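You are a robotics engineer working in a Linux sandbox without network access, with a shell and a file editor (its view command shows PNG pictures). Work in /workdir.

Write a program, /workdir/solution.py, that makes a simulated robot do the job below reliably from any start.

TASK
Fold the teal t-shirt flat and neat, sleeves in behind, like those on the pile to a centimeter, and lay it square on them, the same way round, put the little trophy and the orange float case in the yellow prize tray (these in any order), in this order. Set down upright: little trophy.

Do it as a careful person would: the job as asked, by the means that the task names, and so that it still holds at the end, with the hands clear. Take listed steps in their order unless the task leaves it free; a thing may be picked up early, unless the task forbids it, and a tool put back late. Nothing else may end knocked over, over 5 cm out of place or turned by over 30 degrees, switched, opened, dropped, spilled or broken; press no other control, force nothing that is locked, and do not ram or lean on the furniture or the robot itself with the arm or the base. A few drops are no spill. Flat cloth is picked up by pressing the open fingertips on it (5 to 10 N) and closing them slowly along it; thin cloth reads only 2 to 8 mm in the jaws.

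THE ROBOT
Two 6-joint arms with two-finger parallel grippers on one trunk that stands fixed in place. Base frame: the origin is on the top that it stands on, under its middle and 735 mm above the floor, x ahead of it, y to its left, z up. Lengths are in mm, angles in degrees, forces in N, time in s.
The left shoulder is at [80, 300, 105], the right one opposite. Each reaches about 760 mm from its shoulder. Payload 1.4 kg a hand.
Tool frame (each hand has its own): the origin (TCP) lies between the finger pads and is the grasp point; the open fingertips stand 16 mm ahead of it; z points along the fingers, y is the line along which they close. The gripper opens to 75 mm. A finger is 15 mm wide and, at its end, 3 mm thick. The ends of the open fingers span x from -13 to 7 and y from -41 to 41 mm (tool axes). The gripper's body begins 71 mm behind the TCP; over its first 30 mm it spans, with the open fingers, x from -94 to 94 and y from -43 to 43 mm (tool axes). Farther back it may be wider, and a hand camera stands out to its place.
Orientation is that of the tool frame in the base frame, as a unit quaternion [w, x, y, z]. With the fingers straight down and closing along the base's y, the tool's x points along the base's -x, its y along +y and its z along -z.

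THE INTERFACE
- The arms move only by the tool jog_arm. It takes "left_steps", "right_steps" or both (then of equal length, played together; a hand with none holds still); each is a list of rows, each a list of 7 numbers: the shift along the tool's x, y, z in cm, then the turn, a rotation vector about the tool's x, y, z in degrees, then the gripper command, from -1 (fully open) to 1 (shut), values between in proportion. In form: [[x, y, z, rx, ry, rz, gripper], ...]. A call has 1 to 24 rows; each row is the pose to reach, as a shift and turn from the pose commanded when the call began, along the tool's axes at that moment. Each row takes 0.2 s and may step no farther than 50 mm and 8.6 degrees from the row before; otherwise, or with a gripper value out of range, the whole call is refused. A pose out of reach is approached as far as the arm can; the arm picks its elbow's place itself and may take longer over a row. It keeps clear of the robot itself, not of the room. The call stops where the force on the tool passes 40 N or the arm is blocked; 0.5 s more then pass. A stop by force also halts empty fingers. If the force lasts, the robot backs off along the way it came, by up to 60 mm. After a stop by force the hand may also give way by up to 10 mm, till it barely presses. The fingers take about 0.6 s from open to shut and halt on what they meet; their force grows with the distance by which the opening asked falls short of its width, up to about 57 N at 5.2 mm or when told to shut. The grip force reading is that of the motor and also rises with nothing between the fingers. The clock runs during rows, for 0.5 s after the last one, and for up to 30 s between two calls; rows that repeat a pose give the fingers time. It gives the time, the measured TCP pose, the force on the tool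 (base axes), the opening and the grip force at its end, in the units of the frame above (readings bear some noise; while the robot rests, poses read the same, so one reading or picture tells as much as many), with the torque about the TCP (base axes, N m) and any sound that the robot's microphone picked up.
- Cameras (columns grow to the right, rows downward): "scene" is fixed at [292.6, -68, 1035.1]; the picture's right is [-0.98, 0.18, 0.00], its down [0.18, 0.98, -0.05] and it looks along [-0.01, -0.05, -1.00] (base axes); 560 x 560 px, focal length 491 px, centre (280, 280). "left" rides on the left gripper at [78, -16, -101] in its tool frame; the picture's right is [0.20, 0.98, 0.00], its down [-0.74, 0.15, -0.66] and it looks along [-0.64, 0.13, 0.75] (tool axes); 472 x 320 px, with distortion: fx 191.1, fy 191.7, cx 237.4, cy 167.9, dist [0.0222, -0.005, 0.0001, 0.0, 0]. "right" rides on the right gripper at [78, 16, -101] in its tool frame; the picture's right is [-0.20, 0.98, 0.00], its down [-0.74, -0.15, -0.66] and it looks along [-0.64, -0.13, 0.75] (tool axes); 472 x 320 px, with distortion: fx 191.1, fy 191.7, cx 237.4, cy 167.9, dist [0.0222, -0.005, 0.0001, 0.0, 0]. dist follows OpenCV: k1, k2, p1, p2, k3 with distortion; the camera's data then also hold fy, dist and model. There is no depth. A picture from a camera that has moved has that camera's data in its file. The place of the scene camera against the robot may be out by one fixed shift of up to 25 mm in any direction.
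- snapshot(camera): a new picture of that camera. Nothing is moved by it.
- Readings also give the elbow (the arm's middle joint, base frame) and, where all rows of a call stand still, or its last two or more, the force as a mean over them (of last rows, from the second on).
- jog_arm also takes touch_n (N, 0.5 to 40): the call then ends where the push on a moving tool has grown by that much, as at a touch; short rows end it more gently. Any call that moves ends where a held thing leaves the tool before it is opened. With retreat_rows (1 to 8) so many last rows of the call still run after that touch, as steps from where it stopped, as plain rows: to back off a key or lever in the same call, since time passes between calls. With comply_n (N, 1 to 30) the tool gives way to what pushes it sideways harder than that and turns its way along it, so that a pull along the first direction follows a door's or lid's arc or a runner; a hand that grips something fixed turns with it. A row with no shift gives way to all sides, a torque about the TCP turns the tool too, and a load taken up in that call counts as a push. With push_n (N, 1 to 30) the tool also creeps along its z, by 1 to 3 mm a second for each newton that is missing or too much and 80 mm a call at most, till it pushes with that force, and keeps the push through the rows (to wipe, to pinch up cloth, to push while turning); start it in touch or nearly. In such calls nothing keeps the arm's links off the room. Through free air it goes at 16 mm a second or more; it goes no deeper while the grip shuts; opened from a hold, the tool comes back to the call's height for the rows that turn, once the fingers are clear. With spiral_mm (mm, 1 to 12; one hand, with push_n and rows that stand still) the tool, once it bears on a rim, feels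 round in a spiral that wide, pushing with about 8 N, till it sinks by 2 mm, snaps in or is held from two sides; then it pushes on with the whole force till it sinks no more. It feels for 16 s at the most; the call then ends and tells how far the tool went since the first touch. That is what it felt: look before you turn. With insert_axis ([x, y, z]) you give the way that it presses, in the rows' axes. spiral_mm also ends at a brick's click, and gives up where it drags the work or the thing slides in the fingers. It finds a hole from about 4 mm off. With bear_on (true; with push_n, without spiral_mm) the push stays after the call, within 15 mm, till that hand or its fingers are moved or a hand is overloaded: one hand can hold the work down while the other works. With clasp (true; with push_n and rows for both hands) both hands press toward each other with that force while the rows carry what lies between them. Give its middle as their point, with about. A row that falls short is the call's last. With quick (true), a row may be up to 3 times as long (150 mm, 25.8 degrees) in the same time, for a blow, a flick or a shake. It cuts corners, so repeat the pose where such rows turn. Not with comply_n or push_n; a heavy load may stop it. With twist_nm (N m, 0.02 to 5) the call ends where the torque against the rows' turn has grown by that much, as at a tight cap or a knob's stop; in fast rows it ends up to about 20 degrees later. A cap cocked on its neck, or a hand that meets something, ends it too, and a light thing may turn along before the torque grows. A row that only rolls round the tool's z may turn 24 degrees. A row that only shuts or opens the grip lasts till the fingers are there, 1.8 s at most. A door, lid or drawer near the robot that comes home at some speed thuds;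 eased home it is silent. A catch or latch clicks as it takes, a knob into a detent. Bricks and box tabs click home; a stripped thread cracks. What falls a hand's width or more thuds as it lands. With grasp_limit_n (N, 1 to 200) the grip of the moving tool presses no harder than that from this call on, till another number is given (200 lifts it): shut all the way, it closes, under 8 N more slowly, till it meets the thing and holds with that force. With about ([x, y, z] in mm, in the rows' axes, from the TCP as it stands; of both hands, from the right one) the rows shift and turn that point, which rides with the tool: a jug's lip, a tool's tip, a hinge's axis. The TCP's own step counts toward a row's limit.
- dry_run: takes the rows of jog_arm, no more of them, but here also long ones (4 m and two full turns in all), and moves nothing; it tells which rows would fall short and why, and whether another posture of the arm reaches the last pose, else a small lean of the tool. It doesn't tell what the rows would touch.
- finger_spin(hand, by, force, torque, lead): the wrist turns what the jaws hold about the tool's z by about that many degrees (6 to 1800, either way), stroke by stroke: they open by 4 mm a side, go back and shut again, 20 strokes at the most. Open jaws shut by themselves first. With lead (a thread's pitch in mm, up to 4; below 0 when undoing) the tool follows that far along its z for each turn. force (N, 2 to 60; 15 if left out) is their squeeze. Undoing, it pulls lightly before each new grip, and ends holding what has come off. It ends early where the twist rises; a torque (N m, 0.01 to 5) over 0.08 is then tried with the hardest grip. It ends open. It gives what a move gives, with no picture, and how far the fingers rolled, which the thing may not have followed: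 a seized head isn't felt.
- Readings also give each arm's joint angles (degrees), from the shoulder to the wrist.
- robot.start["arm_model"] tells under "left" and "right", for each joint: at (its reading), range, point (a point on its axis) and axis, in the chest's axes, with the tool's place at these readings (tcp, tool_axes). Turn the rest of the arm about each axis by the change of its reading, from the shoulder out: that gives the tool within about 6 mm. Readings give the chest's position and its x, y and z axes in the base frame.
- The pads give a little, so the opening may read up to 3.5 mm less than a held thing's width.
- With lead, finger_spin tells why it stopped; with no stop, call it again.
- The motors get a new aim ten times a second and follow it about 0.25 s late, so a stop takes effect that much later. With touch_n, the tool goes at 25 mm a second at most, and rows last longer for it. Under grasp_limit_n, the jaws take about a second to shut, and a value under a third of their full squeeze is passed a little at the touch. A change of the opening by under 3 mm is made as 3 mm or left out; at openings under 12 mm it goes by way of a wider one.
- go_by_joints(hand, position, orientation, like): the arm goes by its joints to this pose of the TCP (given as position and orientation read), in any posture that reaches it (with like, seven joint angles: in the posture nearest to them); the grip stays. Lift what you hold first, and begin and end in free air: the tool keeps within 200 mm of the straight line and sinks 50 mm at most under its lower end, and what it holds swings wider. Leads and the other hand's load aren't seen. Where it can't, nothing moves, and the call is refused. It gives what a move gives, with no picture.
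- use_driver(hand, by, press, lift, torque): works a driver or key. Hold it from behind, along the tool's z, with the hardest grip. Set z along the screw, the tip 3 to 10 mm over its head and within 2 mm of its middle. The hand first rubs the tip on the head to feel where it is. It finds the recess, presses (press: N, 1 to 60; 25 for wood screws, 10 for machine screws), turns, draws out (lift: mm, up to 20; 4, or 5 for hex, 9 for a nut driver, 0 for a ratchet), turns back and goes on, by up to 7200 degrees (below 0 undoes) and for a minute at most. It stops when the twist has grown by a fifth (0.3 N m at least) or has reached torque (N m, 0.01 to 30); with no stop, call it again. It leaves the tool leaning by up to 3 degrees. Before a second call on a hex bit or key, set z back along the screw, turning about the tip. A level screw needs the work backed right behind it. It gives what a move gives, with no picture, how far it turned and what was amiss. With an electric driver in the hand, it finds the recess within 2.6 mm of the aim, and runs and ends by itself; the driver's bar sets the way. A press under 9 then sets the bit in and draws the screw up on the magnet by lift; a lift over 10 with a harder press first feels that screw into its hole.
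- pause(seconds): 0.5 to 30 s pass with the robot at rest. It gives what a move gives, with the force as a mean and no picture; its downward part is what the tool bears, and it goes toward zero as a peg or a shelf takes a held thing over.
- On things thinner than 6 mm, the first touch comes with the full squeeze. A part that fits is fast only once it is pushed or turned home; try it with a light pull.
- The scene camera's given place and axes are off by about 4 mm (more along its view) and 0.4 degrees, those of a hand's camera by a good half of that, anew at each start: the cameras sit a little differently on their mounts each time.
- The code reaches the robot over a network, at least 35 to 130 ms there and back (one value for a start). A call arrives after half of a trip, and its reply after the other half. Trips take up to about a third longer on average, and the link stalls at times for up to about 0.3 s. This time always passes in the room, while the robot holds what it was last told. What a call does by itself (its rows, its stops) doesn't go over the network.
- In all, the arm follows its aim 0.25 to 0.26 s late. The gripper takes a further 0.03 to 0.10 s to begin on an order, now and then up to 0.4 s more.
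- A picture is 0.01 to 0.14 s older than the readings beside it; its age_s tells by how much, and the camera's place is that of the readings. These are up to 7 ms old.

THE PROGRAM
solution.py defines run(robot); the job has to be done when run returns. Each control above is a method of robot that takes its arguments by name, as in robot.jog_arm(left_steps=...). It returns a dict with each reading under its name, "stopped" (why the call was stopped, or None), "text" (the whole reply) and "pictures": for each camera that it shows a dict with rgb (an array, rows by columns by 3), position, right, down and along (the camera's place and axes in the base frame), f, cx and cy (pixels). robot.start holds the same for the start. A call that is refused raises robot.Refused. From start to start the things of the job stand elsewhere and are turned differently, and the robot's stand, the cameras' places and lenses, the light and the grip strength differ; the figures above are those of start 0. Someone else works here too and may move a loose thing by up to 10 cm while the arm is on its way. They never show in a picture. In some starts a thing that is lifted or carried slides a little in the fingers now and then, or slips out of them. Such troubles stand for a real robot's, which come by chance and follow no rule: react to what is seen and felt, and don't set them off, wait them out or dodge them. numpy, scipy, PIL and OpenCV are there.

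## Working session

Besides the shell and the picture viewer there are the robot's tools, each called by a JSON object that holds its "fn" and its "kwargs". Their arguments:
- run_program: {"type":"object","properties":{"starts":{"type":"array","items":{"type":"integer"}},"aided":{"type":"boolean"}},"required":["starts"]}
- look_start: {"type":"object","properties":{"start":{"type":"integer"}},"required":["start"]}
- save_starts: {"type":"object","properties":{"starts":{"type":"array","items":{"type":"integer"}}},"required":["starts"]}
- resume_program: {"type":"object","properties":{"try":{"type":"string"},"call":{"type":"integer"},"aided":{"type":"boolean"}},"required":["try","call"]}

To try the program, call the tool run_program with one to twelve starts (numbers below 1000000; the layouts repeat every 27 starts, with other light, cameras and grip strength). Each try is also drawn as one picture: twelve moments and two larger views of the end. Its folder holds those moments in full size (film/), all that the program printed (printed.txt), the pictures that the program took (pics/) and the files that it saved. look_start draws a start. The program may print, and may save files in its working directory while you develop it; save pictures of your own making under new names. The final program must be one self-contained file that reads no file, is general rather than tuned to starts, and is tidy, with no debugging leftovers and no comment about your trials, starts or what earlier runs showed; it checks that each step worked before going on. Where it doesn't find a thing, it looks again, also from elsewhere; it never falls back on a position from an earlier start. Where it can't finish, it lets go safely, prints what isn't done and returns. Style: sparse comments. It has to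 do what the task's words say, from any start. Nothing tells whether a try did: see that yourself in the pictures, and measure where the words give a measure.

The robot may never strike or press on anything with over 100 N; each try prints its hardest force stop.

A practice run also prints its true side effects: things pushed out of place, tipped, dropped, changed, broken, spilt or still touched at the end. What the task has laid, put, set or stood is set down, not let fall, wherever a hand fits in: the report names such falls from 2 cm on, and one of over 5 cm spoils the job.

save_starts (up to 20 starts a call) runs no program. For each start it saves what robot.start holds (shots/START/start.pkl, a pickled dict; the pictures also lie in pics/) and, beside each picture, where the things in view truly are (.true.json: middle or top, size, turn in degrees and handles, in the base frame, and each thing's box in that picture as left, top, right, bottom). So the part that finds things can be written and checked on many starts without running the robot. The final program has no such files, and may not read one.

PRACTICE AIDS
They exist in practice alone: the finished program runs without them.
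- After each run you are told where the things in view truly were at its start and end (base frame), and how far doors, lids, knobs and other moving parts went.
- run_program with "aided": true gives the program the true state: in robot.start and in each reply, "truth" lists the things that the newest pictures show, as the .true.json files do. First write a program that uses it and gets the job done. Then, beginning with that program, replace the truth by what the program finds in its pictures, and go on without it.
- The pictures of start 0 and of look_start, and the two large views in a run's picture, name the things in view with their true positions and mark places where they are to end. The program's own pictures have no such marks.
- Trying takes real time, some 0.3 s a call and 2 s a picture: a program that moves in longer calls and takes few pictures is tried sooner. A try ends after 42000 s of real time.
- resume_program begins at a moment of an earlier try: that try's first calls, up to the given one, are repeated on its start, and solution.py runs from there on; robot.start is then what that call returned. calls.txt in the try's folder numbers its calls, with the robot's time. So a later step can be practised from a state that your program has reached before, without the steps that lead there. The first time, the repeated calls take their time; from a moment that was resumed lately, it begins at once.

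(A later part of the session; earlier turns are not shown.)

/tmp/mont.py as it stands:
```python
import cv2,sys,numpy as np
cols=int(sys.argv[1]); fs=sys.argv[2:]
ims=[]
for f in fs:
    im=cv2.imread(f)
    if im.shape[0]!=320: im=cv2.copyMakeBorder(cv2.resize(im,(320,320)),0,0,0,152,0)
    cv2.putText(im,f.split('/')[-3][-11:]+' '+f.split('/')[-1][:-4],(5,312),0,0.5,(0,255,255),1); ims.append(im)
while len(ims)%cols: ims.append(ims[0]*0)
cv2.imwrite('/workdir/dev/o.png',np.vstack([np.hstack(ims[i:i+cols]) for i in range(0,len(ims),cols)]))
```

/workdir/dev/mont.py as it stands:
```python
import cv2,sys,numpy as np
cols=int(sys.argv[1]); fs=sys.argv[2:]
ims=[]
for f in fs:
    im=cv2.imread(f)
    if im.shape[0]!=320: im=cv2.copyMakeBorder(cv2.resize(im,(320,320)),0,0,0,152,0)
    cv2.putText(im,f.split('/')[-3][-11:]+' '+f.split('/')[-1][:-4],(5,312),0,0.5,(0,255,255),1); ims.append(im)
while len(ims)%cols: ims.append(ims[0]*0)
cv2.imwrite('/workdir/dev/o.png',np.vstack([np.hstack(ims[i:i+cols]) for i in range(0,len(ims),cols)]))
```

{"fn": "run_program", "kwargs": {"starts": [205,212,637,286,124,253,556,294,178,200,201,204], "aided": true}}

```text
start 205: the program ran to its end; ended at 430 s after 403 calls; force stops 0; side effects: none; picture: runs/065_start205/film.png
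truly, at the start (base frame, mm): teal t-shirt middle [356.0, -60.0, 2.0], its own corners (two of the hem, then the upper outer ends) [[587.0, 107.0, 2.0], [587.0, -226.0, 2.0], [241.0, -312.0, 3.0], [241.0, 192.0, 3.0]], the middle of its top edge [153.0, -60.0, 2.0], 100% lying open; little trophy middle [422.0, -282.0, 26.0], turned 106.0 degrees; derby tray top [270.0, -409.0, 4.0], turned 95.0 degrees; orange float case middle [503.0, -276.0, 11.0], turned 30.0 degrees; folded teal t-shirt middle [287.0, 323.0, 31.0], turned 89.0 degrees; folded teal t-shirt middle [289.0, 322.0, 10.0], turned 86.0 degrees; yellow prize tray middle [270.0, -409.0, 14.0], turned 95.0 degrees; spoon case middle [392.0, 507.0, 8.0], turned 82.0 degrees; sinker tin middle [302.0, 505.0, 8.0], turned 90.0 degrees; jig case middle [482.0, 510.0, 8.0], turned 96.0 degrees; flat box left side middle [399.0, 591.0, 2.0], turned to 0.0 degrees (shut 90.0, open 0.0); flat box left front ear middle [495.0, 591.0, 2.0], turned to -0.0 degrees (shut 90.0, open 0.0); flat box middle [399.0, 705.0, 2.0], turned 90.0 degrees; flat box front wall middle [493.0, 705.0, 2.0], turned to -0.0 degrees (shut 90.0, open 0.0); flat box wall top middle [519.0, 705.0, 2.0], turned to -0.0 degrees (shut 90.0, open 0.0); flat box inner wall middle [544.0, 705.0, 2.0], turned to 0.0 degrees (shut 90.0, open 0.0)
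truly, at the end (base frame, mm): teal t-shirt middle [296.0, 310.0, 55.0], its own corners (two of the hem, then the upper outer ends) [[216.0, 296.0, 54.0], [218.0, 325.0, 52.0], [278.0, 259.0, 51.0], [264.0, 344.0, 54.0]], the middle of its top edge [183.0, 309.0, 43.0], 26% lying open; little trophy middle [306.0, -405.0, 30.0], turned 95.0 degrees; derby tray top [270.0, -409.0, 4.0], turned 95.0 degrees; orange float case middle [247.0, -409.0, 15.0], turned 3.0 degrees; yellow prize tray middle [270.0, -409.0, 14.0], turned 95.0 degrees; sinker tin middle [302.0, 505.0, 8.0], turned 90.0 degrees; folded teal t-shirt middle [287.0, 325.0, 31.0], turned 89.0 degrees; flat box left back ear middle [305.0, 591.0, 2.0], turned to 0.0 degrees (shut 90.0, open 0.0); folded teal t-shirt middle [289.0, 322.0, 10.0], turned 86.0 degrees; spoon case middle [392.0, 507.0, 8.0], turned 82.0 degrees; flat box left side middle [399.0, 591.0, 2.0], turned to 0.0 degrees (shut 90.0, open 0.0); flat box back wall middle [304.0, 705.0, 2.0], turned to -0.0 degrees (shut 90.0, open 0.0); jig case middle [482.0, 510.0, 8.0], turned 96.0 degrees; flat box middle [399.0, 705.0, 2.0], turned 90.0 degrees; flat box left front ear middle [495.0, 591.0, 2.0], turned to -0.0 degrees (shut 90.0, open 0.0); flat box front wall middle [493.0, 705.0, 2.0], turned to -0.0 degrees (shut 90.0, open 0.0)
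truly, parts that move: flat box left side turns from 90 (shut) to 0 (open) degrees: 0 at the start, 0 to 0 on the way, 0 at the end; flat box left front ear turns from 90 (shut) to 0 (open) degrees: -0 at the start, -0 to -0 on the way, -0 at the end; flat box front wall turns from 90 (shut) to 0 (open) degrees: -0 at the start, -0 to -0 on the way, -0 at the end; flat box wall top turns from 90 (shut) to 0 (open) degrees: -0 at the start, -0 to -0 on the way, -0 at the end; flat box inner wall turns from 90 (shut) to 0 (open) degrees: 0 at the start, 0 to 0 on the way, 0 at the end; flat box left lid wing turns from 90 (shut) to 0 (open) degrees: 0 at the start, 0 to 0 on the way, 0 at the end; flat box left back ear turns from 90 (shut) to 0 (open) degrees: 0 at the start, 0 to 0 on the way, 0 at the end; flat box lid flap turns from 90 (shut) to 0 (open) degrees: 0 at the start, 0 to 0 on the way, 0 at the end

start 212: the program ran to its end; ended at 415 s after 369 calls; force stops 0; side effects: none; picture: runs/065_start212/film.png
truly, at the start (base frame, mm): teal t-shirt middle [306.0, -10.0, 2.0], its own corners (two of the hem, then the upper outer ends) [[537.0, 157.0, 2.0], [537.0, -176.0, 2.0], [191.0, -262.0, 3.0], [191.0, 242.0, 3.0]], the middle of its top edge [103.0, -10.0, 2.0], 100% lying open; little trophy middle [444.0, -355.0, 26.0], turned 144.0 degrees; derby tray top [270.0, -369.0, 4.0], turned 97.0 degrees; orange float case middle [529.0, -338.0, 11.0], turned -40.0 degrees; folded teal t-shirt middle [378.0, 389.0, 31.0], turned 107.0 degrees; folded teal t-shirt middle [379.0, 382.0, 10.0], turned 104.0 degrees; yellow prize tray middle [270.0, -369.0, 14.0], turned 97.0 degrees; spoon case middle [342.0, 557.0,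 8.0], turned 82.0 degrees; jig case middle [432.0, 560.0, 8.0], turned 96.0 degrees; sinker tin middle [252.0, 555.0, 8.0], turned 90.0 degrees; flat box left side middle [349.0, 641.0, 2.0], turned to 0.0 degrees (shut 90.0, open 0.0); flat box left front ear middle [445.0, 641.0, 2.0], turned to -0.0 degrees (shut 90.0, open 0.0)
truly, at the end (base frame, mm): teal t-shirt middle [389.0, 387.0, 54.0], its own corners (two of the hem, then the upper outer ends) [[321.0, 362.0, 50.0], [310.0, 395.0, 51.0], [385.0, 341.0, 50.0], [336.0, 412.0, 55.0]], the middle of its top edge [276.0, 357.0, 43.0], 28% lying open; little trophy middle [311.0, -362.0, 30.0], turned -176.0 degrees; derby tray top [270.0, -369.0, 4.0], turned 97.0 degrees; orange float case middle [255.0, -369.0, 15.0], turned 7.0 degrees; sinker tin middle [252.0, 555.0, 8.0], turned 90.0 degrees; yellow prize tray middle [270.0, -369.0, 14.0], turned 97.0 degrees; flat box left lid wing middle [163.0, 651.0, 2.0], turned to 0.0 degrees (shut 90.0, open 0.0); spoon case middle [342.0, 557.0, 8.0], turned 82.0 degrees; flat box left back ear middle [255.0, 641.0, 2.0], turned to 0.0 degrees (shut 90.0, open 0.0); folded teal t-shirt middle [378.0, 389.0, 31.0], turned 107.0 degrees; folded teal t-shirt middle [379.0, 382.0, 10.0], turned 104.0 degrees; flat box left side middle [349.0, 641.0, 2.0], turned to 0.0 degrees (shut 90.0, open 0.0); jig case middle [432.0, 560.0, 8.0], turned 96.0 degrees; flat box lid middle [165.0, 755.0, 2.0], turned to -0.0 degrees (shut 90.0, open 0.0); flat box back wall middle [254.0, 755.0, 2.0], turned to -0.0 degrees (shut 90.0, open 0.0); flat box left front ear middle [445.0, 641.0, 2.0], turned to -0.0 degrees (shut 90.0, open 0.0)
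truly, parts that move: flat box left side turns from 90 (shut) to 0 (open) degrees: 0 at the start, 0 to 0 on the way, 0 at the end; flat box left front ear turns from 90 (shut) to 0 (open) degrees: -0 at the start, -0 to -0 on the way, -0 at the end; flat box back wall turns from 90 (shut) to 0 (open) degrees: -0 at the start, -0 to -0 on the way, -0 at the end; flat box front wall turns from 90 (shut) to 0 (open) degrees: -0 at the start, -0 to -0 on the way, -0 at the end; flat box left lid wing turns from 90 (shut) to 0 (open) degrees: 0 at the start, 0 to 0 on the way, 0 at the end; flat box left back ear turns from 90 (shut) to 0 (open) degrees: 0 at the start, 0 to 0 on the way, 0 at the end; flat box lid turns from 90 (shut) to 0 (open) degrees: -0 at the start, -0 to -0 on the way, -0 at the end; flat box lid flap turns from 90 (shut) to 0 (open) degrees: 0 at the start, 0 to 0 on the way, 0 at the end

start 637: the program ran to its end; ended at 459 s after 388 calls; force stops 0; side effects: none; picture: runs/065_start637/film.png
truly, at the start (base frame, mm): teal t-shirt middle [356.0, -60.0, 2.0], its own corners (two of the hem, then the upper outer ends) [[587.0, 107.0, 2.0], [587.0, -226.0, 2.0], [241.0, -312.0, 3.0], [241.0, 192.0, 3.0]], the middle of its top edge [153.0, -60.0, 2.0], 100% lying open; little trophy middle [422.0, -282.0, 26.0], turned 106.0 degrees; derby tray top [270.0, -409.0, 4.0], turned 95.0 degrees; orange float case middle [503.0, -276.0, 11.0], turned 30.0 degrees; folded teal t-shirt middle [287.0, 323.0, 31.0], turned 89.0 degrees; folded teal t-shirt middle [289.0, 322.0, 10.0], turned 86.0 degrees; yellow prize tray middle [270.0, -409.0, 14.0], turned 95.0 degrees; spoon case middle [392.0, 507.0, 8.0],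 turned 82.0 degrees; sinker tin middle [302.0, 505.0, 8.0], turned 90.0 degrees; jig case middle [482.0, 510.0, 8.0], turned 96.0 degrees; flat box left side middle [399.0, 591.0, 2.0], turned to 0.0 degrees (shut 90.0, open 0.0); flat box left back ear middle [305.0, 591.0, 2.0], turned to 0.0 degrees (shut 90.0, open 0.0); flat box left front ear middle [495.0, 591.0, 2.0], turned to -0.0 degrees (shut 90.0, open 0.0); flat box middle [399.0, 705.0, 2.0], turned 90.0 degrees; flat box front wall middle [493.0, 705.0, 2.0], turned to -0.0 degrees (shut 90.0, open 0.0); flat box wall top middle [519.0, 705.0, 2.0], turned to -0.0 degrees (shut 90.0, open 0.0)
truly, at the end (base frame, mm): teal t-shirt middle [301.0, 308.0, 57.0], its own corners (two of the hem, then the upper outer ends) [[229.0, 291.0, 56.0], [208.0, 296.0, 59.0], [279.0, 253.0, 51.0], [265.0, 347.0, 56.0]], the middle of its top edge [195.0, 315.0, 49.0], 25% lying open; little trophy middle [305.0, -405.0, 30.0], turned 96.0 degrees; derby tray top [270.0, -409.0, 4.0], turned 95.0 degrees; orange float case middle [246.0, -411.0, 15.0], turned 4.0 degrees; yellow prize tray middle [270.0, -409.0, 14.0], turned 95.0 degrees; sinker tin middle [302.0, 505.0, 8.0], turned 90.0 degrees; folded teal t-shirt middle [287.0, 324.0, 31.0], turned 89.0 degrees; flat box left back ear middle [305.0, 591.0, 2.0], turned to 0.0 degrees (shut 90.0, open 0.0); folded teal t-shirt middle [289.0, 322.0, 10.0], turned 86.0 degrees; spoon case middle [392.0, 507.0, 8.0], turned 82.0 degrees; flat box left side middle [399.0, 591.0, 2.0], turned to 0.0 degrees (shut 90.0, open 0.0); flat box back wall middle [304.0, 705.0, 2.0], turned to -0.0 degrees (shut 90.0, open 0.0); jig case middle [482.0, 510.0, 8.0], turned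 96.0 degrees; flat box middle [399.0, 705.0, 2.0], turned 90.0 degrees; flat box left front ear middle [495.0, 591.0, 2.0], turned to -0.0 degrees (shut 90.0, open 0.0); flat box front wall middle [493.0, 705.0, 2.0], turned to -0.0 degrees (shut 90.0, open 0.0)
truly, parts that move: flat box left side turns from 90 (shut) to 0 (open) degrees: 0 at the start, 0 to 0 on the way, 0 at the end; flat box left back ear turns from 90 (shut) to 0 (open) degrees: 0 at the start, 0 to 0 on the way, 0 at the end; flat box left front ear turns from 90 (shut) to 0 (open) degrees: -0 at the start, -0 to -0 on the way, -0 at the end; flat box front wall turns from 90 (shut) to 0 (open) degrees: -0 at the start, -0 to -0 on the way, -0 at the end; flat box wall top turns from 90 (shut) to 0 (open) degrees: -0 at the start, -0 to -0 on the way, -0 at the end; flat box left lid wing turns from 90 (shut) to 0 (open) degrees: 0 at the start, 0 to 0 on the way, 0 at the end; flat box lid flap turns from 90 (shut) to 0 (open) degrees: 0 at the start, 0 to 0 on the way, 0 at the end; flat box lid turns from 90 (shut) to 0 (open) degrees: -0 at the start, -0 to -0 on the way, -0 at the end
Not done, the t-shirt: it was not seen to lie square on the pile

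start 286: the program ran to its end; ended at 366 s after 347 calls; force stops 0; side effects: none; picture: runs/065_start286/film.png
truly, at the start (base frame, mm): teal t-shirt middle [356.0, -60.0, 2.0], its own corners (two of the hem, then the upper outer ends) [[587.0, 107.0, 2.0], [587.0, -226.0, 2.0], [241.0, -312.0, 3.0], [241.0, 192.0, 3.0]], the middle of its top edge [153.0, -60.0, 2.0], 100% lying open; little trophy middle [422.0, -282.0, 26.0], turned 106.0 degrees; derby tray top [270.0, -409.0, 4.0], turned 95.0 degrees; orange float case middle [503.0, -276.0, 11.0], turned 30.0 degrees; folded teal t-shirt middle [287.0, 323.0, 31.0], turned 89.0 degrees; folded teal t-shirt middle [289.0, 322.0, 10.0], turned 86.0 degrees; yellow prize tray middle [270.0, -409.0, 14.0], turned 95.0 degrees; spoon case middle [392.0, 507.0, 8.0], turned 82.0 degrees; sinker tin middle [302.0, 505.0, 8.0], turned 90.0 degrees; jig case middle [482.0, 510.0, 8.0], turned 96.0 degrees; flat box left side middle [399.0, 591.0, 2.0], turned to 0.0 degrees (shut 90.0, open 0.0); flat box left front ear middle [495.0, 591.0, 2.0], turned to -0.0 degrees (shut 90.0, open 0.0); flat box middle [399.0, 705.0, 2.0], turned 90.0 degrees; flat box front wall middle [493.0, 705.0, 2.0], turned to -0.0 degrees (shut 90.0, open 0.0); flat box wall top middle [519.0, 705.0, 2.0], turned to -0.0 degrees (shut 90.0, open 0.0); flat box inner wall middle [544.0, 705.0, 2.0], turned to 0.0 degrees (shut 90.0, open 0.0)
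truly, at the end (base frame, mm): teal t-shirt middle [298.0, 311.0, 55.0], its own corners (two of the hem, then the upper outer ends) [[224.0, 295.0, 57.0], [227.0, 344.0, 53.0], [286.0, 271.0, 50.0], [257.0, 359.0, 59.0]], the middle of its top edge [182.0, 316.0, 43.0], 27% lying open; little trophy middle [303.0, -403.0, 30.0], turned 95.0 degrees; derby tray top [270.0, -409.0, 4.0], turned 95.0 degrees; orange float case middle [248.0, -412.0, 15.0], turned 4.0 degrees; yellow prize tray middle [270.0, -409.0, 14.0], turned 95.0 degrees; sinker tin middle [302.0, 505.0, 8.0], turned 90.0 degrees; flat box left lid wing middle [213.0, 601.0, 2.0], turned to 0.0 degrees (shut 90.0, open 0.0); folded teal t-shirt middle [287.0, 324.0, 31.0], turned 89.0 degrees; flat box left back ear middle [305.0, 591.0, 2.0], turned to 0.0 degrees (shut 90.0, open 0.0); folded teal t-shirt middle [289.0, 322.0, 10.0], turned 86.0 degrees; spoon case middle [392.0, 507.0, 8.0], turned 82.0 degrees; box leaflet middle [3.0, 705.0, 133.0], turned 90.0 degrees; flat box lid middle [215.0, 705.0, 2.0], turned to -0.0 degrees (shut 90.0, open 0.0); flat box lid flap middle [131.0, 705.0, 2.0], turned to 0.0 degrees (shut 90.0, open 0.0); flat box left side middle [399.0, 591.0, 2.0], turned to 0.0 degrees (shut 90.0, open 0.0); flat box back wall middle [304.0, 705.0, 2.0], turned to -0.0 degrees (shut 90.0, open 0.0)
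truly, parts that move: flat box left side turns from 90 (shut) to 0 (open) degrees: 0 at the start, 0 to 0 on the way, 0 at the end; flat box left front ear turns from 90 (shut) to 0 (open) degrees: -0 at the start, -0 to -0 on the way, -0 at the end; flat box front wall turns from 90 (shut) to 0 (open) degrees: -0 at the start, -0 to -0 on the way, -0 at the end; flat box wall top turns from 90 (shut) to 0 (open) degrees: -0 at the start, -0 to -0 on the way, -0 at the end; flat box inner wall turns from 90 (shut) to 0 (open) degrees: 0 at the start, 0 to 0 on the way, 0 at the end; flat box left lid wing turns from 90 (shut) to 0 (open) degrees: 0 at the start, 0 to 0 on the way, 0 at the end; flat box lid turns from 90 (shut) to 0 (open) degrees: -0 at the start, -0 to -0 on the way, -0 at the end; flat box lid flap turns from 90 (shut) to 0 (open) degrees: 0 at the start, 0 to 0 on the way, 0 at the end

start 124: the program ran to its end; ended at 267 s after 267 calls; force stops 0; side effects: none; picture: runs/065_start124/film.png
truly, at the start (base frame, mm): teal t-shirt middle [356.0, -60.0, 2.0], its own corners (two of the hem, then the upper outer ends) [[587.0, 107.0, 2.0], [587.0, -226.0, 2.0], [241.0, -312.0, 3.0], [241.0, 192.0, 3.0]], the middle of its top edge [153.0, -60.0, 2.0], 100% lying open; little trophy middle [422.0, -282.0, 26.0], turned 106.0 degrees; derby tray top [270.0, -409.0, 4.0], turned 95.0 degrees; orange float case middle [503.0, -276.0, 11.0], turned 30.0 degrees; folded teal t-shirt middle [287.0, 323.0, 31.0], turned 89.0 degrees; folded teal t-shirt middle [289.0, 322.0, 10.0], turned 86.0 degrees; yellow prize tray middle [270.0, -409.0, 14.0], turned 95.0 degrees; spoon case middle [392.0, 507.0, 8.0], turned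 82.0 degrees; sinker tin middle [302.0, 505.0, 8.0], turned 90.0 degrees; jig case middle [482.0, 510.0, 8.0], turned 96.0 degrees; flat box left side middle [399.0, 591.0, 2.0], turned to 0.0 degrees (shut 90.0, open 0.0); flat box left back ear middle [305.0, 591.0, 2.0], turned to 0.0 degrees (shut 90.0, open 0.0); flat box left front ear middle [495.0, 591.0, 2.0], turned to -0.0 degrees (shut 90.0, open 0.0); flat box middle [399.0, 705.0, 2.0], turned 90.0 degrees; flat box front wall middle [493.0, 705.0, 2.0], turned to -0.0 degrees (shut 90.0, open 0.0); flat box wall top middle [519.0, 705.0, 2.0], turned to -0.0 degrees (shut 90.0, open 0.0)
truly, at the end (base frame, mm): teal t-shirt middle [300.0, 47.0, 9.0], its own corners (two of the hem, then the upper outer ends) [[519.0, 72.0, 10.0], [533.0, 53.0, 18.0], [192.0, 95.0, 16.0], [200.0, 4.0, 21.0]], the middle of its top edge [98.0, 24.0, 2.0], 44% lying open; little trophy middle [305.0, -408.0, 30.0], turned 96.0 degrees; derby tray top [270.0, -409.0, 4.0], turned 95.0 degrees; orange float case middle [244.0, -411.0, 15.0], turned 5.0 degrees; yellow prize tray middle [270.0, -409.0, 14.0], turned 95.0 degrees; sinker tin middle [302.0, 505.0, 8.0], turned 90.0 degrees; folded teal t-shirt middle [287.0, 323.0, 31.0], turned 89.0 degrees; flat box left back ear middle [305.0, 591.0, 2.0], turned to 0.0 degrees (shut 90.0, open 0.0); folded teal t-shirt middle [289.0, 322.0, 10.0], turned 86.0 degrees; spoon case middle [392.0, 507.0, 8.0], turned 82.0 degrees; flat box left side middle [399.0, 591.0, 2.0], turned to 0.0 degrees (shut 90.0, open 0.0); jig case middle [482.0, 510.0, 8.0], turned 96.0 degrees; flat box middle [399.0, 705.0, 2.0], turned 90.0 degrees; flat box left front ear middle [495.0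, 591.0, 2.0], turned to -0.0 degrees (shut 90.0, open 0.0); flat box front wall middle [493.0, 705.0, 2.0], turned to -0.0 degrees (shut 90.0, open 0.0)
truly, parts that move: flat box left side turns from 90 (shut) to 0 (open) degrees: 0 at the start, 0 to 0 on the way, 0 at the end; flat box left back ear turns from 90 (shut) to 0 (open) degrees: 0 at the start, 0 to 0 on the way, 0 at the end; flat box left front ear turns from 90 (shut) to 0 (open) degrees: -0 at the start, -0 to -0 on the way, -0 at the end; flat box front wall turns from 90 (shut) to 0 (open) degrees: -0 at the start, -0 to -0 on the way, -0 at the end; flat box wall top turns from 90 (shut) to 0 (open) degrees: -0 at the start, -0 to -0 on the way, -0 at the end; flat box left lid wing turns from 90 (shut) to 0 (open) degrees: 0 at the start, 0 to 0 on the way, 0 at the end; flat box lid flap turns from 90 (shut) to 0 (open) degrees: 0 at the start, 0 to 0 on the way, 0 at the end; flat box lid turns from 90 (shut) to 0 (open) degrees: -0 at the start, -0 to -0 on the way, -0 at the end
Not done, the t-shirt: a side did not fold in

start 253: the program ran to its end; ended at 372 s after 345 calls; force stops 0; side effects: none; picture: runs/065_start253/film.png
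truly, at the start (base frame, mm): teal t-shirt middle [347.0, -18.0, 2.0], its own corners (two of the hem, then the upper outer ends) [[576.0, 152.0, 2.0], [581.0, -181.0, 2.0], [236.0, -272.0, 3.0], [229.0, 233.0, 3.0]], the middle of its top edge [144.0, -21.0, 2.0], 100% lying open; little trophy middle [541.0, -260.0, 26.0], turned 75.0 degrees; derby tray top [319.0, -345.0, 4.0], turned 103.0 degrees; orange float case middle [484.0, -341.0, 11.0], turned -83.0 degrees; folded teal t-shirt middle [346.0, 392.0, 31.0], turned 97.0 degrees; folded teal t-shirt middle [346.0, 385.0, 10.0], turned 94.0 degrees; yellow prize tray middle [319.0, -345.0, 14.0], turned 103.0 degrees; spoon case middle [392.0, 557.0, 8.0], turned 82.0 degrees; jig case middle [482.0, 560.0, 8.0], turned 96.0 degrees; flat box left side middle [399.0, 641.0, 2.0], turned to 0.0 degrees (shut 90.0, open 0.0); flat box left front ear middle [495.0, 641.0, 2.0], turned to -0.0 degrees (shut 90.0, open 0.0)
truly, at the end (base frame, mm): teal t-shirt middle [359.0, 394.0, 55.0], its own corners (two of the hem, then the upper outer ends) [[286.0, 362.0, 49.0], [281.0, 406.0, 52.0], [372.0, 372.0, 47.0], [319.0, 438.0, 56.0]], the middle of its top edge [245.0, 392.0, 43.0], 28% lying open; little trophy middle [288.0, -352.0, 30.0], turned 106.0 degrees; derby tray top [319.0, -345.0, 4.0], turned 103.0 degrees; orange float case middle [337.0, -341.0, 15.0], turned 13.0 degrees; sinker tin middle [302.0, 555.0, 8.0], turned 90.0 degrees; yellow prize tray middle [319.0, -345.0, 14.0], turned 103.0 degrees; flat box left back ear middle [305.0, 641.0, 2.0], turned to 0.0 degrees (shut 90.0, open 0.0); spoon case middle [392.0, 557.0, 8.0], turned 82.0 degrees; flat box left side middle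 [399.0, 641.0, 2.0], turned to 0.0 degrees (shut 90.0, open 0.0); flat box back wall middle [304.0, 755.0, 2.0], turned to -0.0 degrees (shut 90.0, open 0.0); jig case middle [482.0, 560.0, 8.0], turned 96.0 degrees; flat box middle [399.0, 755.0, 2.0], turned 90.0 degrees; flat box left front ear middle [495.0, 641.0, 2.0], turned to -0.0 degrees (shut 90.0, open 0.0)
truly, parts that move: flat box left side turns from 90 (shut) to 0 (open) degrees: 0 at the start, 0 to 0 on the way, 0 at the end; flat box left front ear turns from 90 (shut) to 0 (open) degrees: -0 at the start, -0 to -0 on the way, -0 at the end; flat box lid turns from 90 (shut) to 0 (open) degrees: -0 at the start, -0 to -0 on the way, -0 at the end; flat box lid flap turns from 90 (shut) to 0 (open) degrees: 0 at the start, 0 to 0 on the way, 0 at the end; flat box right lid wing turns from 90 (shut) to 0 (open) degrees: 0 at the start, 0 to 0 on the way, 0 at the end; flat box left back ear turns from 90 (shut) to 0 (open) degrees: 0 at the start, 0 to 0 on the way, 0 at the end; flat box back wall turns from 90 (shut) to 0 (open) degrees: -0 at the start, -0 to -0 on the way, -0 at the end; flat box left lid wing turns from 90 (shut) to 0 (open) degrees: 0 at the start, 0 to 0 on the way, 0 at the end

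start 556: the program ran to its end; ended at 360 s after 347 calls; force stops 0; side effects: none; picture: runs/065_start556/film.png
truly, at the start (base frame, mm): teal t-shirt middle [356.0, -60.0, 2.0], its own corners (two of the hem, then the upper outer ends) [[587.0, 107.0, 2.0], [587.0, -226.0, 2.0], [241.0, -312.0, 3.0], [241.0, 192.0, 3.0]], the middle of its top edge [153.0, -60.0, 2.0], 100% lying open; little trophy middle [422.0, -282.0, 26.0], turned 106.0 degrees; derby tray top [270.0, -409.0, 4.0], turned 95.0 degrees; orange float case middle [503.0, -276.0, 11.0], turned 30.0 degrees; folded teal t-shirt middle [287.0, 323.0, 31.0], turned 89.0 degrees; folded teal t-shirt middle [289.0, 322.0, 10.0], turned 86.0 degrees; yellow prize tray middle [270.0, -409.0, 14.0], turned 95.0 degrees; spoon case middle [392.0, 507.0, 8.0], turned 82.0 degrees; sinker tin middle [302.0, 505.0, 8.0], turned 90.0 degrees; jig case middle [482.0, 510.0, 8.0], turned 96.0 degrees; flat box left side middle [399.0, 591.0, 2.0], turned to 0.0 degrees (shut 90.0, open 0.0); flat box left front ear middle [495.0, 591.0, 2.0], turned to -0.0 degrees (shut 90.0, open 0.0); flat box middle [399.0, 705.0, 2.0], turned 90.0 degrees; flat box front wall middle [493.0, 705.0, 2.0], turned to -0.0 degrees (shut 90.0, open 0.0); flat box wall top middle [519.0, 705.0, 2.0], turned to -0.0 degrees (shut 90.0, open 0.0); flat box inner wall middle [544.0, 705.0, 2.0], turned to 0.0 degrees (shut 90.0, open 0.0)
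truly, at the end (base frame, mm): teal t-shirt middle [299.0, 320.0, 55.0], its own corners (two of the hem, then the upper outer ends) [[212.0, 298.0, 56.0], [229.0, 331.0, 49.0], [286.0, 287.0, 50.0], [268.0, 351.0, 54.0]], the middle of its top edge [185.0, 328.0, 43.0], 27% lying open; little trophy middle [304.0, -406.0, 30.0], turned 95.0 degrees; derby tray top [269.0, -410.0, 4.0], turned 95.0 degrees; orange float case middle [244.0, -409.0, 15.0], turned 4.0 degrees; yellow prize tray middle [269.0, -410.0, 14.0], turned 95.0 degrees; sinker tin middle [302.0, 505.0, 8.0], turned 90.0 degrees; flat box left back ear middle [305.0, 591.0, 2.0], turned to 0.0 degrees (shut 90.0, open 0.0); spoon case middle [392.0, 507.0, 8.0], turned 82.0 degrees; flat box left side middle [399.0, 591.0, 2.0], turned to 0.0 degrees (shut 90.0, open 0.0); flat box back wall middle [304.0, 705.0, 2.0], turned to -0.0 degrees (shut 90.0, open 0.0); jig case middle [482.0, 510.0, 8.0], turned 96.0 degrees; flat box middle [399.0, 705.0, 2.0], turned 90.0 degrees; flat box left front ear middle [495.0, 591.0, 2.0], turned to -0.0 degrees (shut 90.0, open 0.0); flat box front wall middle [493.0, 705.0, 2.0], turned to -0.0 degrees (shut 90.0, open 0.0)
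truly, parts that move: flat box left side turns from 90 (shut) to 0 (open) degrees: 0 at the start, 0 to 0 on the way, 0 at the end; flat box left front ear turns from 90 (shut) to 0 (open) degrees: -0 at the start, -0 to -0 on the way, -0 at the end; flat box front wall turns from 90 (shut) to 0 (open) degrees: -0 at the start, -0 to -0 on the way, -0 at the end; flat box wall top turns from 90 (shut) to 0 (open) degrees: -0 at the start, -0 to -0 on the way, -0 at the end; flat box inner wall turns from 90 (shut) to 0 (open) degrees: 0 at the start, 0 to 0 on the way, 0 at the end; flat box left lid wing turns from 90 (shut) to 0 (open) degrees: 0 at the start, 0 to 0 on the way, 0 at the end; flat box left back ear turns from 90 (shut) to 0 (open) degrees: 0 at the start, 0 to 0 on the way, 0 at the end; flat box lid flap turns from 90 (shut) to 0 (open) degrees: 0 at the start, 0 to 0 on the way, 0 at the end

start 294: the program ran to its end; ended at 395 s after 376 calls; force stops 0; side effects: none; picture: runs/065_start294/film.png
truly, at the start (base frame, mm): teal t-shirt middle [345.0, -10.0, 2.0], its own corners (two of the hem, then the upper outer ends) [[576.0, 157.0, 2.0], [576.0, -176.0, 2.0], [230.0, -262.0, 3.0], [230.0, 242.0, 3.0]], the middle of its top edge [142.0, -10.0, 2.0], 100% lying open; little trophy middle [467.0, -254.0, 26.0], turned 14.0 degrees; derby tray top [292.0, -375.0, 4.0], turned 90.0 degrees; orange float case middle [482.0, -381.0, 11.0], turned 121.0 degrees; folded teal t-shirt middle [367.0, 381.0, 31.0], turned 89.0 degrees; folded teal t-shirt middle [368.0, 379.0, 10.0], turned 86.0 degrees; yellow prize tray middle [292.0, -375.0, 14.0], turned 90.0 degrees; spoon case middle [392.0, 557.0, 8.0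], turned 82.0 degrees; sinker tin middle [302.0, 555.0, 8.0], turned 90.0 degrees; jig case middle [482.0, 560.0, 8.0], turned 96.0 degrees; flat box left side middle [399.0, 641.0, 2.0], turned to 0.0 degrees (shut 90.0, open 0.0); flat box left back ear middle [305.0, 641.0, 2.0], turned to 0.0 degrees (shut 90.0, open 0.0); flat box left front ear middle [495.0, 641.0, 2.0], turned to -0.0 degrees (shut 90.0, open 0.0)
truly, at the end (base frame, mm): teal t-shirt middle [382.0, 376.0, 55.0], its own corners (two of the hem, then the upper outer ends) [[298.0, 357.0, 62.0], [305.0, 403.0, 51.0], [376.0, 354.0, 49.0], [342.0, 418.0, 56.0]], the middle of its top edge [267.0, 370.0, 45.0], 28% lying open; little trophy middle [328.0, -373.0, 30.0], turned 0.0 degrees; derby tray top [292.0, -375.0, 4.0], turned 90.0 degrees; orange float case middle [268.0, -377.0, 15.0], turned -180.0 degrees; sinker tin middle [302.0, 555.0, 8.0], turned 90.0 degrees; yellow prize tray middle [292.0, -375.0, 14.0], turned 90.0 degrees; flat box left lid wing middle [213.0, 651.0, 2.0], turned to 0.0 degrees (shut 90.0, open 0.0); flat box left back ear middle [305.0, 641.0, 2.0], turned to 0.0 degrees (shut 90.0, open 0.0); spoon case middle [392.0, 557.0, 8.0], turned 82.0 degrees; flat box left side middle [399.0, 641.0, 2.0], turned to 0.0 degrees (shut 90.0, open 0.0); flat box lid middle [215.0, 755.0, 2.0], turned to -0.0 degrees (shut 90.0, open 0.0); flat box back wall middle [304.0, 755.0, 2.0], turned to -0.0 degrees (shut 90.0, open 0.0); jig case middle [482.0, 560.0, 8.0], turned 96.0 degrees; flat box middle [399.0, 755.0, 2.0], turned 90.0 degrees; flat box left front ear middle [495.0, 641.0, 2.0], turned to -0.0 degrees (shut 90.0, open 0.0)
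truly, parts that move: flat box left side turns from 90 (shut) to 0 (open) degrees: 0 at the start, 0 to 0 on the way, 0 at the end; flat box left back ear turns from 90 (shut) to 0 (open) degrees: 0 at the start, 0 to 0 on the way, 0 at the end; flat box left front ear turns from 90 (shut) to 0 (open) degrees: -0 at the start, -0 to -0 on the way, -0 at the end; flat box back wall turns from 90 (shut) to 0 (open) degrees: -0 at the start, -0 to -0 on the way, -0 at the end; flat box left lid wing turns from 90 (shut) to 0 (open) degrees: 0 at the start, 0 to 0 on the way, 0 at the end; flat box lid turns from 90 (shut) to 0 (open) degrees: -0 at the start, -0 to -0 on the way, -0 at the end; flat box lid flap turns from 90 (shut) to 0 (open) degrees: 0 at the start, 0 to 0 on the way, 0 at the end; flat box front wall turns from 90 (shut) to 0 (open) degrees: -0 at the start, -0 to -0 on the way, -0 at the end

start 178: the program ran to its end; ended at 369 s after 347 calls; force stops 0; side effects: none; picture: runs/065_start178/film.png
truly, at the start (base frame, mm): teal t-shirt middle [356.0, -60.0, 2.0], its own corners (two of the hem, then the upper outer ends) [[587.0, 107.0, 2.0], [587.0, -226.0, 2.0], [241.0, -312.0, 3.0], [241.0, 192.0, 3.0]], the middle of its top edge [153.0, -60.0, 2.0], 100% lying open; little trophy middle [422.0, -282.0, 26.0], turned 106.0 degrees; derby tray top [270.0, -409.0, 4.0], turned 95.0 degrees; orange float case middle [503.0, -276.0, 11.0], turned 30.0 degrees; folded teal t-shirt middle [287.0, 323.0, 31.0], turned 89.0 degrees; folded teal t-shirt middle [289.0, 322.0, 10.0], turned 86.0 degrees; yellow prize tray middle [270.0, -409.0, 14.0], turned 95.0 degrees; spoon case middle [392.0, 507.0, 8.0],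 turned 82.0 degrees; sinker tin middle [302.0, 505.0, 8.0], turned 90.0 degrees; jig case middle [482.0, 510.0, 8.0], turned 96.0 degrees; flat box left side middle [399.0, 591.0, 2.0], turned to 0.0 degrees (shut 90.0, open 0.0); flat box left front ear middle [495.0, 591.0, 2.0], turned to -0.0 degrees (shut 90.0, open 0.0); flat box middle [399.0, 705.0, 2.0], turned 90.0 degrees; flat box front wall middle [493.0, 705.0, 2.0], turned to -0.0 degrees (shut 90.0, open 0.0); flat box wall top middle [519.0, 705.0, 2.0], turned to -0.0 degrees (shut 90.0, open 0.0); flat box inner wall middle [544.0, 705.0, 2.0], turned to 0.0 degrees (shut 90.0, open 0.0)
truly, at the end (base frame, mm): teal t-shirt middle [295.0, 315.0, 54.0], its own corners (two of the hem, then the upper outer ends) [[216.0, 300.0, 52.0], [222.0, 338.0, 50.0], [270.0, 275.0, 51.0], [250.0, 367.0, 58.0]], the middle of its top edge [179.0, 322.0, 43.0], 28% lying open; little trophy middle [304.0, -407.0, 30.0], turned 94.0 degrees; derby tray top [270.0, -409.0, 4.0], turned 95.0 degrees; orange float case middle [246.0, -410.0, 15.0], turned 3.0 degrees; yellow prize tray middle [270.0, -409.0, 14.0], turned 95.0 degrees; sinker tin middle [302.0, 505.0, 8.0], turned 90.0 degrees; flat box left back ear middle [305.0, 591.0, 2.0], turned to 0.0 degrees (shut 90.0, open 0.0); spoon case middle [392.0, 507.0, 8.0], turned 82.0 degrees; flat box left side middle [399.0, 591.0, 2.0], turned to 0.0 degrees (shut 90.0, open 0.0); flat box back wall middle [304.0, 705.0, 2.0], turned to -0.0 degrees (shut 90.0, open 0.0); jig case middle [482.0, 510.0, 8.0], turned 96.0 degrees; flat box middle [399.0, 705.0, 2.0], turned 90.0 degrees; flat box left front ear middle [495.0, 591.0, 2.0], turned to -0.0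 degrees (shut 90.0, open 0.0); flat box front wall middle [493.0, 705.0, 2.0], turned to -0.0 degrees (shut 90.0, open 0.0)
truly, parts that move: flat box left side turns from 90 (shut) to 0 (open) degrees: 0 at the start, 0 to 0 on the way, 0 at the end; flat box left front ear turns from 90 (shut) to 0 (open) degrees: -0 at the start, -0 to -0 on the way, -0 at the end; flat box front wall turns from 90 (shut) to 0 (open) degrees: -0 at the start, -0 to -0 on the way, -0 at the end; flat box wall top turns from 90 (shut) to 0 (open) degrees: -0 at the start, -0 to -0 on the way, -0 at the end; flat box inner wall turns from 90 (shut) to 0 (open) degrees: 0 at the start, 0 to 0 on the way, 0 at the end; flat box left lid wing turns from 90 (shut) to 0 (open) degrees: 0 at the start, 0 to 0 on the way, 0 at the end; flat box left back ear turns from 90 (shut) to 0 (open) degrees: 0 at the start, 0 to 0 on the way, 0 at the end; flat box lid flap turns from 90 (shut) to 0 (open) degrees: 0 at the start, 0 to 0 on the way, 0 at the end

start 200: the program ran to its end; ended at 283 s after 273 calls; force stops 0; side effects: none; picture: runs/065_start200/film.png
truly, at the start (base frame, mm): teal t-shirt middle [338.0, -19.0, 2.0], its own corners (two of the hem, then the upper outer ends) [[568.0, 149.0, 2.0], [571.0, -184.0, 2.0], [226.0, -272.0, 3.0], [221.0, 232.0, 3.0]], the middle of its top edge [135.0, -21.0, 2.0], 100% lying open; little trophy middle [404.0, -265.0, 26.0], turned 91.0 degrees; derby tray top [329.0, -350.0, 4.0], turned 88.0 degrees; orange float case middle [528.0, -273.0, 11.0], turned -147.0 degrees; folded teal t-shirt middle [409.0, 376.0, 31.0], turned 77.0 degrees; folded teal t-shirt middle [411.0, 375.0, 10.0],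 turned 74.0 degrees; yellow prize tray middle [329.0, -350.0, 14.0], turned 88.0 degrees; spoon case middle [392.0, 557.0, 8.0], turned 82.0 degrees; jig case middle [482.0, 560.0, 8.0], turned 96.0 degrees; flat box left side middle [399.0, 641.0, 2.0], turned to 0.0 degrees (shut 90.0, open 0.0); flat box left front ear middle [495.0, 641.0, 2.0], turned to -0.0 degrees (shut 90.0, open 0.0)
truly, at the end (base frame, mm): teal t-shirt middle [426.0, 372.0, 54.0], its own corners (two of the hem, then the upper outer ends) [[342.0, 372.0, 50.0], [353.0, 407.0, 52.0], [386.0, 327.0, 51.0], [398.0, 422.0, 56.0]], the middle of its top edge [314.0, 389.0, 44.0], 27% lying open; little trophy middle [368.0, -346.0, 30.0], turned 2.0 degrees; derby tray top [329.0, -350.0, 4.0], turned 88.0 degrees; orange float case middle [309.0, -349.0, 15.0], turned 178.0 degrees; yellow prize tray middle [329.0, -350.0, 14.0], turned 88.0 degrees; flat box left side middle [399.0, 641.0, 2.0], turned to 0.0 degrees (shut 90.0, open 0.0); jig case middle [482.0, 560.0, 8.0], turned 96.0 degrees; flat box left front ear middle [495.0, 641.0, 2.0], turned to -0.0 degrees (shut 90.0, open 0.0)
truly, parts that move: flat box left side turns from 90 (shut) to 0 (open) degrees: 0 at the start, 0 to 0 on the way, 0 at the end; flat box left front ear turns from 90 (shut) to 0 (open) degrees: -0 at the start, -0 to -0 on the way, -0 at the end; flat box left lid wing turns from 90 (shut) to 0 (open) degrees: 0 at the start, 0 to 0 on the way, 0 at the end; flat box lid turns from 90 (shut) to 0 (open) degrees: -0 at the start, -0 to -0 on the way, -0 at the end; flat box lid flap turns from 90 (shut) to 0 (open) degrees: 0 at the start, 0 to 0 on the way, 0 at the end; flat box right lid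 wing turns from 90 (shut) to 0 (open) degrees: 0 at the start, 0 to 0 on the way, 0 at the end; flat box left back ear turns from 90 (shut) to 0 (open) degrees: 0 at the start, 0 to 0 on the way, 0 at the end; flat box back wall turns from 90 (shut) to 0 (open) degrees: -0 at the start, -0 to -0 on the way, -0 at the end

start 201: the program ran to its end; ended at 284 s after 265 calls; force stops 0; side effects: none; picture: runs/065_start201/film.png
truly, at the start (base frame, mm): teal t-shirt middle [344.0, -117.0, 2.0], its own corners (two of the hem, then the upper outer ends) [[572.0, 54.0, 2.0], [579.0, -279.0, 2.0], [234.0, -372.0, 3.0], [224.0, 133.0, 3.0]], the middle of its top edge [141.0, -121.0, 2.0], 100% lying open; little trophy middle [511.0, -324.0, 26.0], turned -59.0 degrees; derby tray top [312.0, -472.0, 4.0], turned 95.0 degrees; orange float case middle [525.0, -456.0, 11.0], turned 95.0 degrees; folded teal t-shirt middle [352.0, 287.0, 31.0], turned 96.0 degrees; folded teal t-shirt middle [352.0, 280.0, 10.0], turned 94.0 degrees; spoon case middle [392.0, 457.0, 8.0], turned 82.0 degrees; sinker tin middle [302.0, 455.0, 8.0], turned 90.0 degrees; jig case middle [482.0, 460.0, 8.0], turned 96.0 degrees; yellow prize tray middle [312.0, -472.0, 14.0], turned 95.0 degrees; flat box left side middle [399.0, 541.0, 2.0], turned to 0.0 degrees (shut 90.0, open 0.0); flat box left back ear middle [305.0, 541.0, 2.0], turned to 0.0 degrees (shut 90.0, open 0.0); flat box left front ear middle [495.0, 541.0, 2.0], turned to -0.0 degrees (shut 90.0, open 0.0); flat box middle [399.0, 655.0, 2.0], turned 90.0 degrees; flat box front wall middle [493.0, 655.0, 2.0], turned to -0.0 degrees (shut 90.0, open 0.0); flat box wall top middle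 [519.0, 655.0, 2.0], turned to -0.0 degrees (shut 90.0, open 0.0)
truly, at the end (base frame, mm): teal t-shirt middle [367.0, 288.0, 54.0], its own corners (two of the hem, then the upper outer ends) [[289.0, 249.0, 51.0], [284.0, 292.0, 52.0], [356.0, 249.0, 51.0], [315.0, 323.0, 57.0]], the middle of its top edge [254.0, 275.0, 43.0], 27% lying open; little trophy middle [347.0, -469.0, 30.0], turned 5.0 degrees; derby tray top [313.0, -472.0, 4.0], turned 95.0 degrees; orange float case middle [307.0, -474.0, 15.0], turned 95.0 degrees; sinker tin middle [302.0, 455.0, 8.0], turned 90.0 degrees; yellow prize tray middle [313.0, -472.0, 14.0], turned 95.0 degrees; flat box left back ear middle [305.0, 541.0, 2.0], turned to 0.0 degrees (shut 90.0, open 0.0); spoon case middle [392.0, 457.0, 8.0], turned 82.0 degrees; flat box left side middle [399.0, 541.0, 2.0], turned to 0.0 degrees (shut 90.0, open 0.0); folded teal t-shirt middle [352.0, 287.0, 31.0], turned 96.0 degrees; folded teal t-shirt middle [352.0, 280.0, 10.0], turned 94.0 degrees; flat box middle [399.0, 655.0, 2.0], turned 90.0 degrees; jig case middle [482.0, 460.0, 8.0], turned 96.0 degrees; flat box left front ear middle [495.0, 541.0, 2.0], turned to -0.0 degrees (shut 90.0, open 0.0); flat box front wall middle [493.0, 655.0, 2.0], turned to -0.0 degrees (shut 90.0, open 0.0); flat box right side middle [399.0, 769.0, 2.0], turned to 0.0 degrees (shut 90.0, open 0.0)
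truly, parts that move: flat box left side turns from 90 (shut) to 0 (open) degrees: 0 at the start, 0 to 0 on the way, 0 at the end; flat box left back ear turns from 90 (shut) to 0 (open) degrees: 0 at the start, 0 to 0 on the way, 0 at the end; flat box left front ear turns from 90 (shut) to 0 (open) degrees: -0 at the start, -0 to -0 on the way, -0 at the end; flat box front wall turns from 90 (shut) to 0 (open) degrees: -0 at the start, -0 to -0 on the way, -0 at the end; flat box wall top turns from 90 (shut) to 0 (open) degrees: -0 at the start, -0 to -0 on the way, -0 at the end; flat box left lid wing turns from 90 (shut) to 0 (open) degrees: 0 at the start, 0 to 0 on the way, 0 at the end; flat box lid turns from 90 (shut) to 0 (open) degrees: -0 at the start, -0 to -0 on the way, -0 at the end; flat box back wall turns from 90 (shut) to 0 (open) degrees: -0 at the start, -0 to -0 on the way, -0 at the end

start 204: the program ran to its end; ended at 289 s after 275 calls; force stops 0; side effects: none; picture: runs/065_start204/film.png
truly, at the start (base frame, mm): teal t-shirt middle [314.0, -121.0, 2.0], its own corners (two of the hem, then the upper outer ends) [[545.0, 46.0, 2.0], [546.0, -287.0, 2.0], [200.0, -373.0, 4.0], [199.0, 131.0, 3.0]], the middle of its top edge [111.0, -121.0, 2.0], 100% lying open; little trophy middle [478.0, -362.0, 26.0], turned 72.0 degrees; derby tray top [196.0, -431.0, 4.0], turned 87.0 degrees; orange float case middle [377.0, -485.0, 11.0], turned -107.0 degrees; folded teal t-shirt middle [396.0, 266.0, 31.0], turned 106.0 degrees; folded teal t-shirt middle [397.0, 258.0, 10.0], turned 104.0 degrees; jig case middle [432.0, 460.0, 8.0], turned 96.0 degrees; spoon case middle [342.0, 457.0, 8.0], turned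 82.0 degrees; yellow prize tray middle [196.0, -431.0, 14.0], turned 87.0 degrees; sinker tin middle [252.0, 455.0, 8.0], turned 90.0 degrees; flat box left side middle [349.0, 541.0, 2.0], turned to 0.0 degrees (shut 90.0, open 0.0); flat box left front ear middle [445.0, 541.0, 2.0], turned to -0.0 degrees (shut 90.0, open 0.0); flat box front wall middle [443.0, 655.0, 2.0], turned to -0.0 degrees (shut 90.0, open 0.0); flat box middle [349.0, 655.0, 2.0], turned 90.0 degrees; flat box wall top middle [469.0, 655.0, 2.0], turned to -0.0 degrees (shut 90.0, open 0.0); flat box inner wall middle [494.0, 655.0, 2.0], turned to 0.0 degrees (shut 90.0, open 0.0)
truly, at the end (base frame, mm): teal t-shirt middle [413.0, 269.0, 54.0], its own corners (two of the hem, then the upper outer ends) [[351.0, 213.0, 50.0], [324.0, 254.0, 54.0], [409.0, 201.0, 51.0], [360.0, 304.0, 55.0]], the middle of its top edge [304.0, 239.0, 43.0], 27% lying open; little trophy middle [185.0, -429.0, 30.0], turned 90.0 degrees; derby tray top [196.0, -431.0, 4.0], turned 87.0 degrees; orange float case middle [235.0, -431.0, 15.0], turned -92.0 degrees; yellow prize tray middle [196.0, -431.0, 14.0], turned 87.0 degrees; sinker tin middle [252.0, 455.0, 8.0], turned 90.0 degrees; flat box left lid wing middle [163.0, 551.0, 2.0], turned to 0.0 degrees (shut 90.0, open 0.0); flat box left back ear middle [255.0, 541.0, 2.0], turned to 0.0 degrees (shut 90.0, open 0.0); spoon case middle [342.0, 457.0, 8.0], turned 82.0 degrees; flat box lid middle [165.0, 655.0, 2.0], turned to -0.0 degrees (shut 90.0, open 0.0); flat box left side middle [349.0, 541.0, 2.0], turned to 0.0 degrees (shut 90.0, open 0.0); flat box back wall middle [254.0, 655.0, 2.0], turned to -0.0 degrees (shut 90.0, open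 0.0); box leaflet middle [-47.0, 655.0, 133.0], turned 90.0 degrees; flat box middle [349.0, 655.0, 2.0], turned 90.0 degrees; jig case middle [432.0, 460.0, 8.0], turned 96.0 degrees; flat box left front ear middle [445.0, 541.0, 2.0], turned to -0.0 degrees (shut 90.0, open 0.0)
truly, parts that move: flat box left side turns from 90 (shut) to 0 (open) degrees: 0 at the start, 0 to 0 on the way, 0 at the end; flat box left front ear turns from 90 (shut) to 0 (open) degrees: -0 at the start, -0 to -0 on the way, -0 at the end; flat box front wall turns from 90 (shut) to 0 (open) degrees: -0 at the start, -0 to -0 on the way, -0 at the end; flat box wall top turns from 90 (shut) to 0 (open) degrees: -0 at the start, -0 to -0 on the way, -0 at the end; flat box inner wall turns from 90 (shut) to 0 (open) degrees: 0 at the start, 0 to 0 on the way, 0 at the end; flat box lid turns from 90 (shut) to 0 (open) degrees: -0 at the start, -0 to -0 on the way, -0 at the end; flat box left lid wing turns from 90 (shut) to 0 (open) degrees: 0 at the start, 0 to 0 on the way, 0 at the end; flat box left back ear turns from 90 (shut) to 0 (open) degrees: 0 at the start, 0 to 0 on the way, 0 at the end
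```

```bash
cd /workdir; grep -E "(goal|gaps|grips|scene only|track|over|REDO|pulls|held|fold |cal again|FAILED)" runs/065_start124/log.txt | grep -v " t=" | grep -v "pic v" | cut -c1-160; ls runs/065_start124/v/*.png | sed -n '24,32p' | xargs -n1 basename | tr '\n' ' '; python3 dev/mont.py 4 $(ls runs/065_start124/v/*.png | grep -B7 -A0 "l_flap" | tail -8)
```

```text
[122] cal again [-0.  -0.1  0. ] 0.9068100358422939
[188] goal [ 75. -55.   0.] 5.106196044053145
[353] scene only [ 76.1 -59.2   1.1] 0.84
[377] track [ 76.2 -56.5   0.9] 0.91
[464] gaps [1.8, 1.4]
[464] grips [237.4 146.6] ends [-36.4  40.4]
[527] track [ 78.2 -54.1   1.6] 0.88 64.4
[581] track [ 78.8 -53.2   1.4] 0.87 64.2
[636] track [ 79.  -53.1   1.4] 0.85 64.3
[674] track [ 79.  -53.1   1.4] 0.83 63.5
[674] over [nan nan nan nan nan nan nan nan nan nan nan]
[674] over [nan nan nan nan nan nan nan nan nan nan nan]
[674] pulls [10.8 16.2]
[701] track [ 79.1 -53.    1.4] 0.8 63.3
[701] over [nan nan nan nan nan nan nan nan nan nan nan]
[701] pulls [0. 0.]
[707] held [-42.4  25. ]
[783] scene only [ 79.1 -53.5   1.5] 0.8
[811] track [ 79.5 -52.4   1.3] 0.97
[811] fold 1 [87.9 88.5 91.3 92.1 93.3 94.7 91.7 91.7 91.1 88.6 87.3 91. ]
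[811] goal [75. 55.  0.] 5.974718112472342
[956] scene only [76.5 45.6  0.7] 0.9
[981] track [75.2 47.5  1.3] 0.82
[1059] gaps [2.0, 2.2]
[1059] grips [237.8 145.8] ends [-41.4  33.2]
[1122] track [89.7 34.3  1.4] 0.28 13.8
[1178] track [95.2 27.5  4.9] 0.24 9.8
[1237] track [97.4 25.4  6.6] 0.2 5.8
[1275] track [97.9 25.5  7.4] 0.18 3.0
[1275] pulls [11 11]
[1306] track [98.2 25.3  7.6] 0.2 2.0
[1306] pulls [4 4]
[1339] track [98.7 23.3  6.6] 0.22 2.0
[1345] held [-51.7  17.9]
[1467] scene only [99.  27.9  3. ] 0.86
[1493] track [98.9 29.3  3.2] 0.92
[1493] fold -1 [-80.4 -77.2 -69.1   nan   nan   nan   nan   nan   nan   nan   nan -67.4]
[1493] FAILED Traceback (most recent call last):
    raise Trouble('a side did not fold in')
<run_path>.Trouble: a side did not fold in
24_l_held.png 25_l_packet.png 26_l_packet.png 27_l_packet.png 28_S_flap.png 29_l_flap.png 30_r_out.png 31_r_out.png 32_r_out.png 
```

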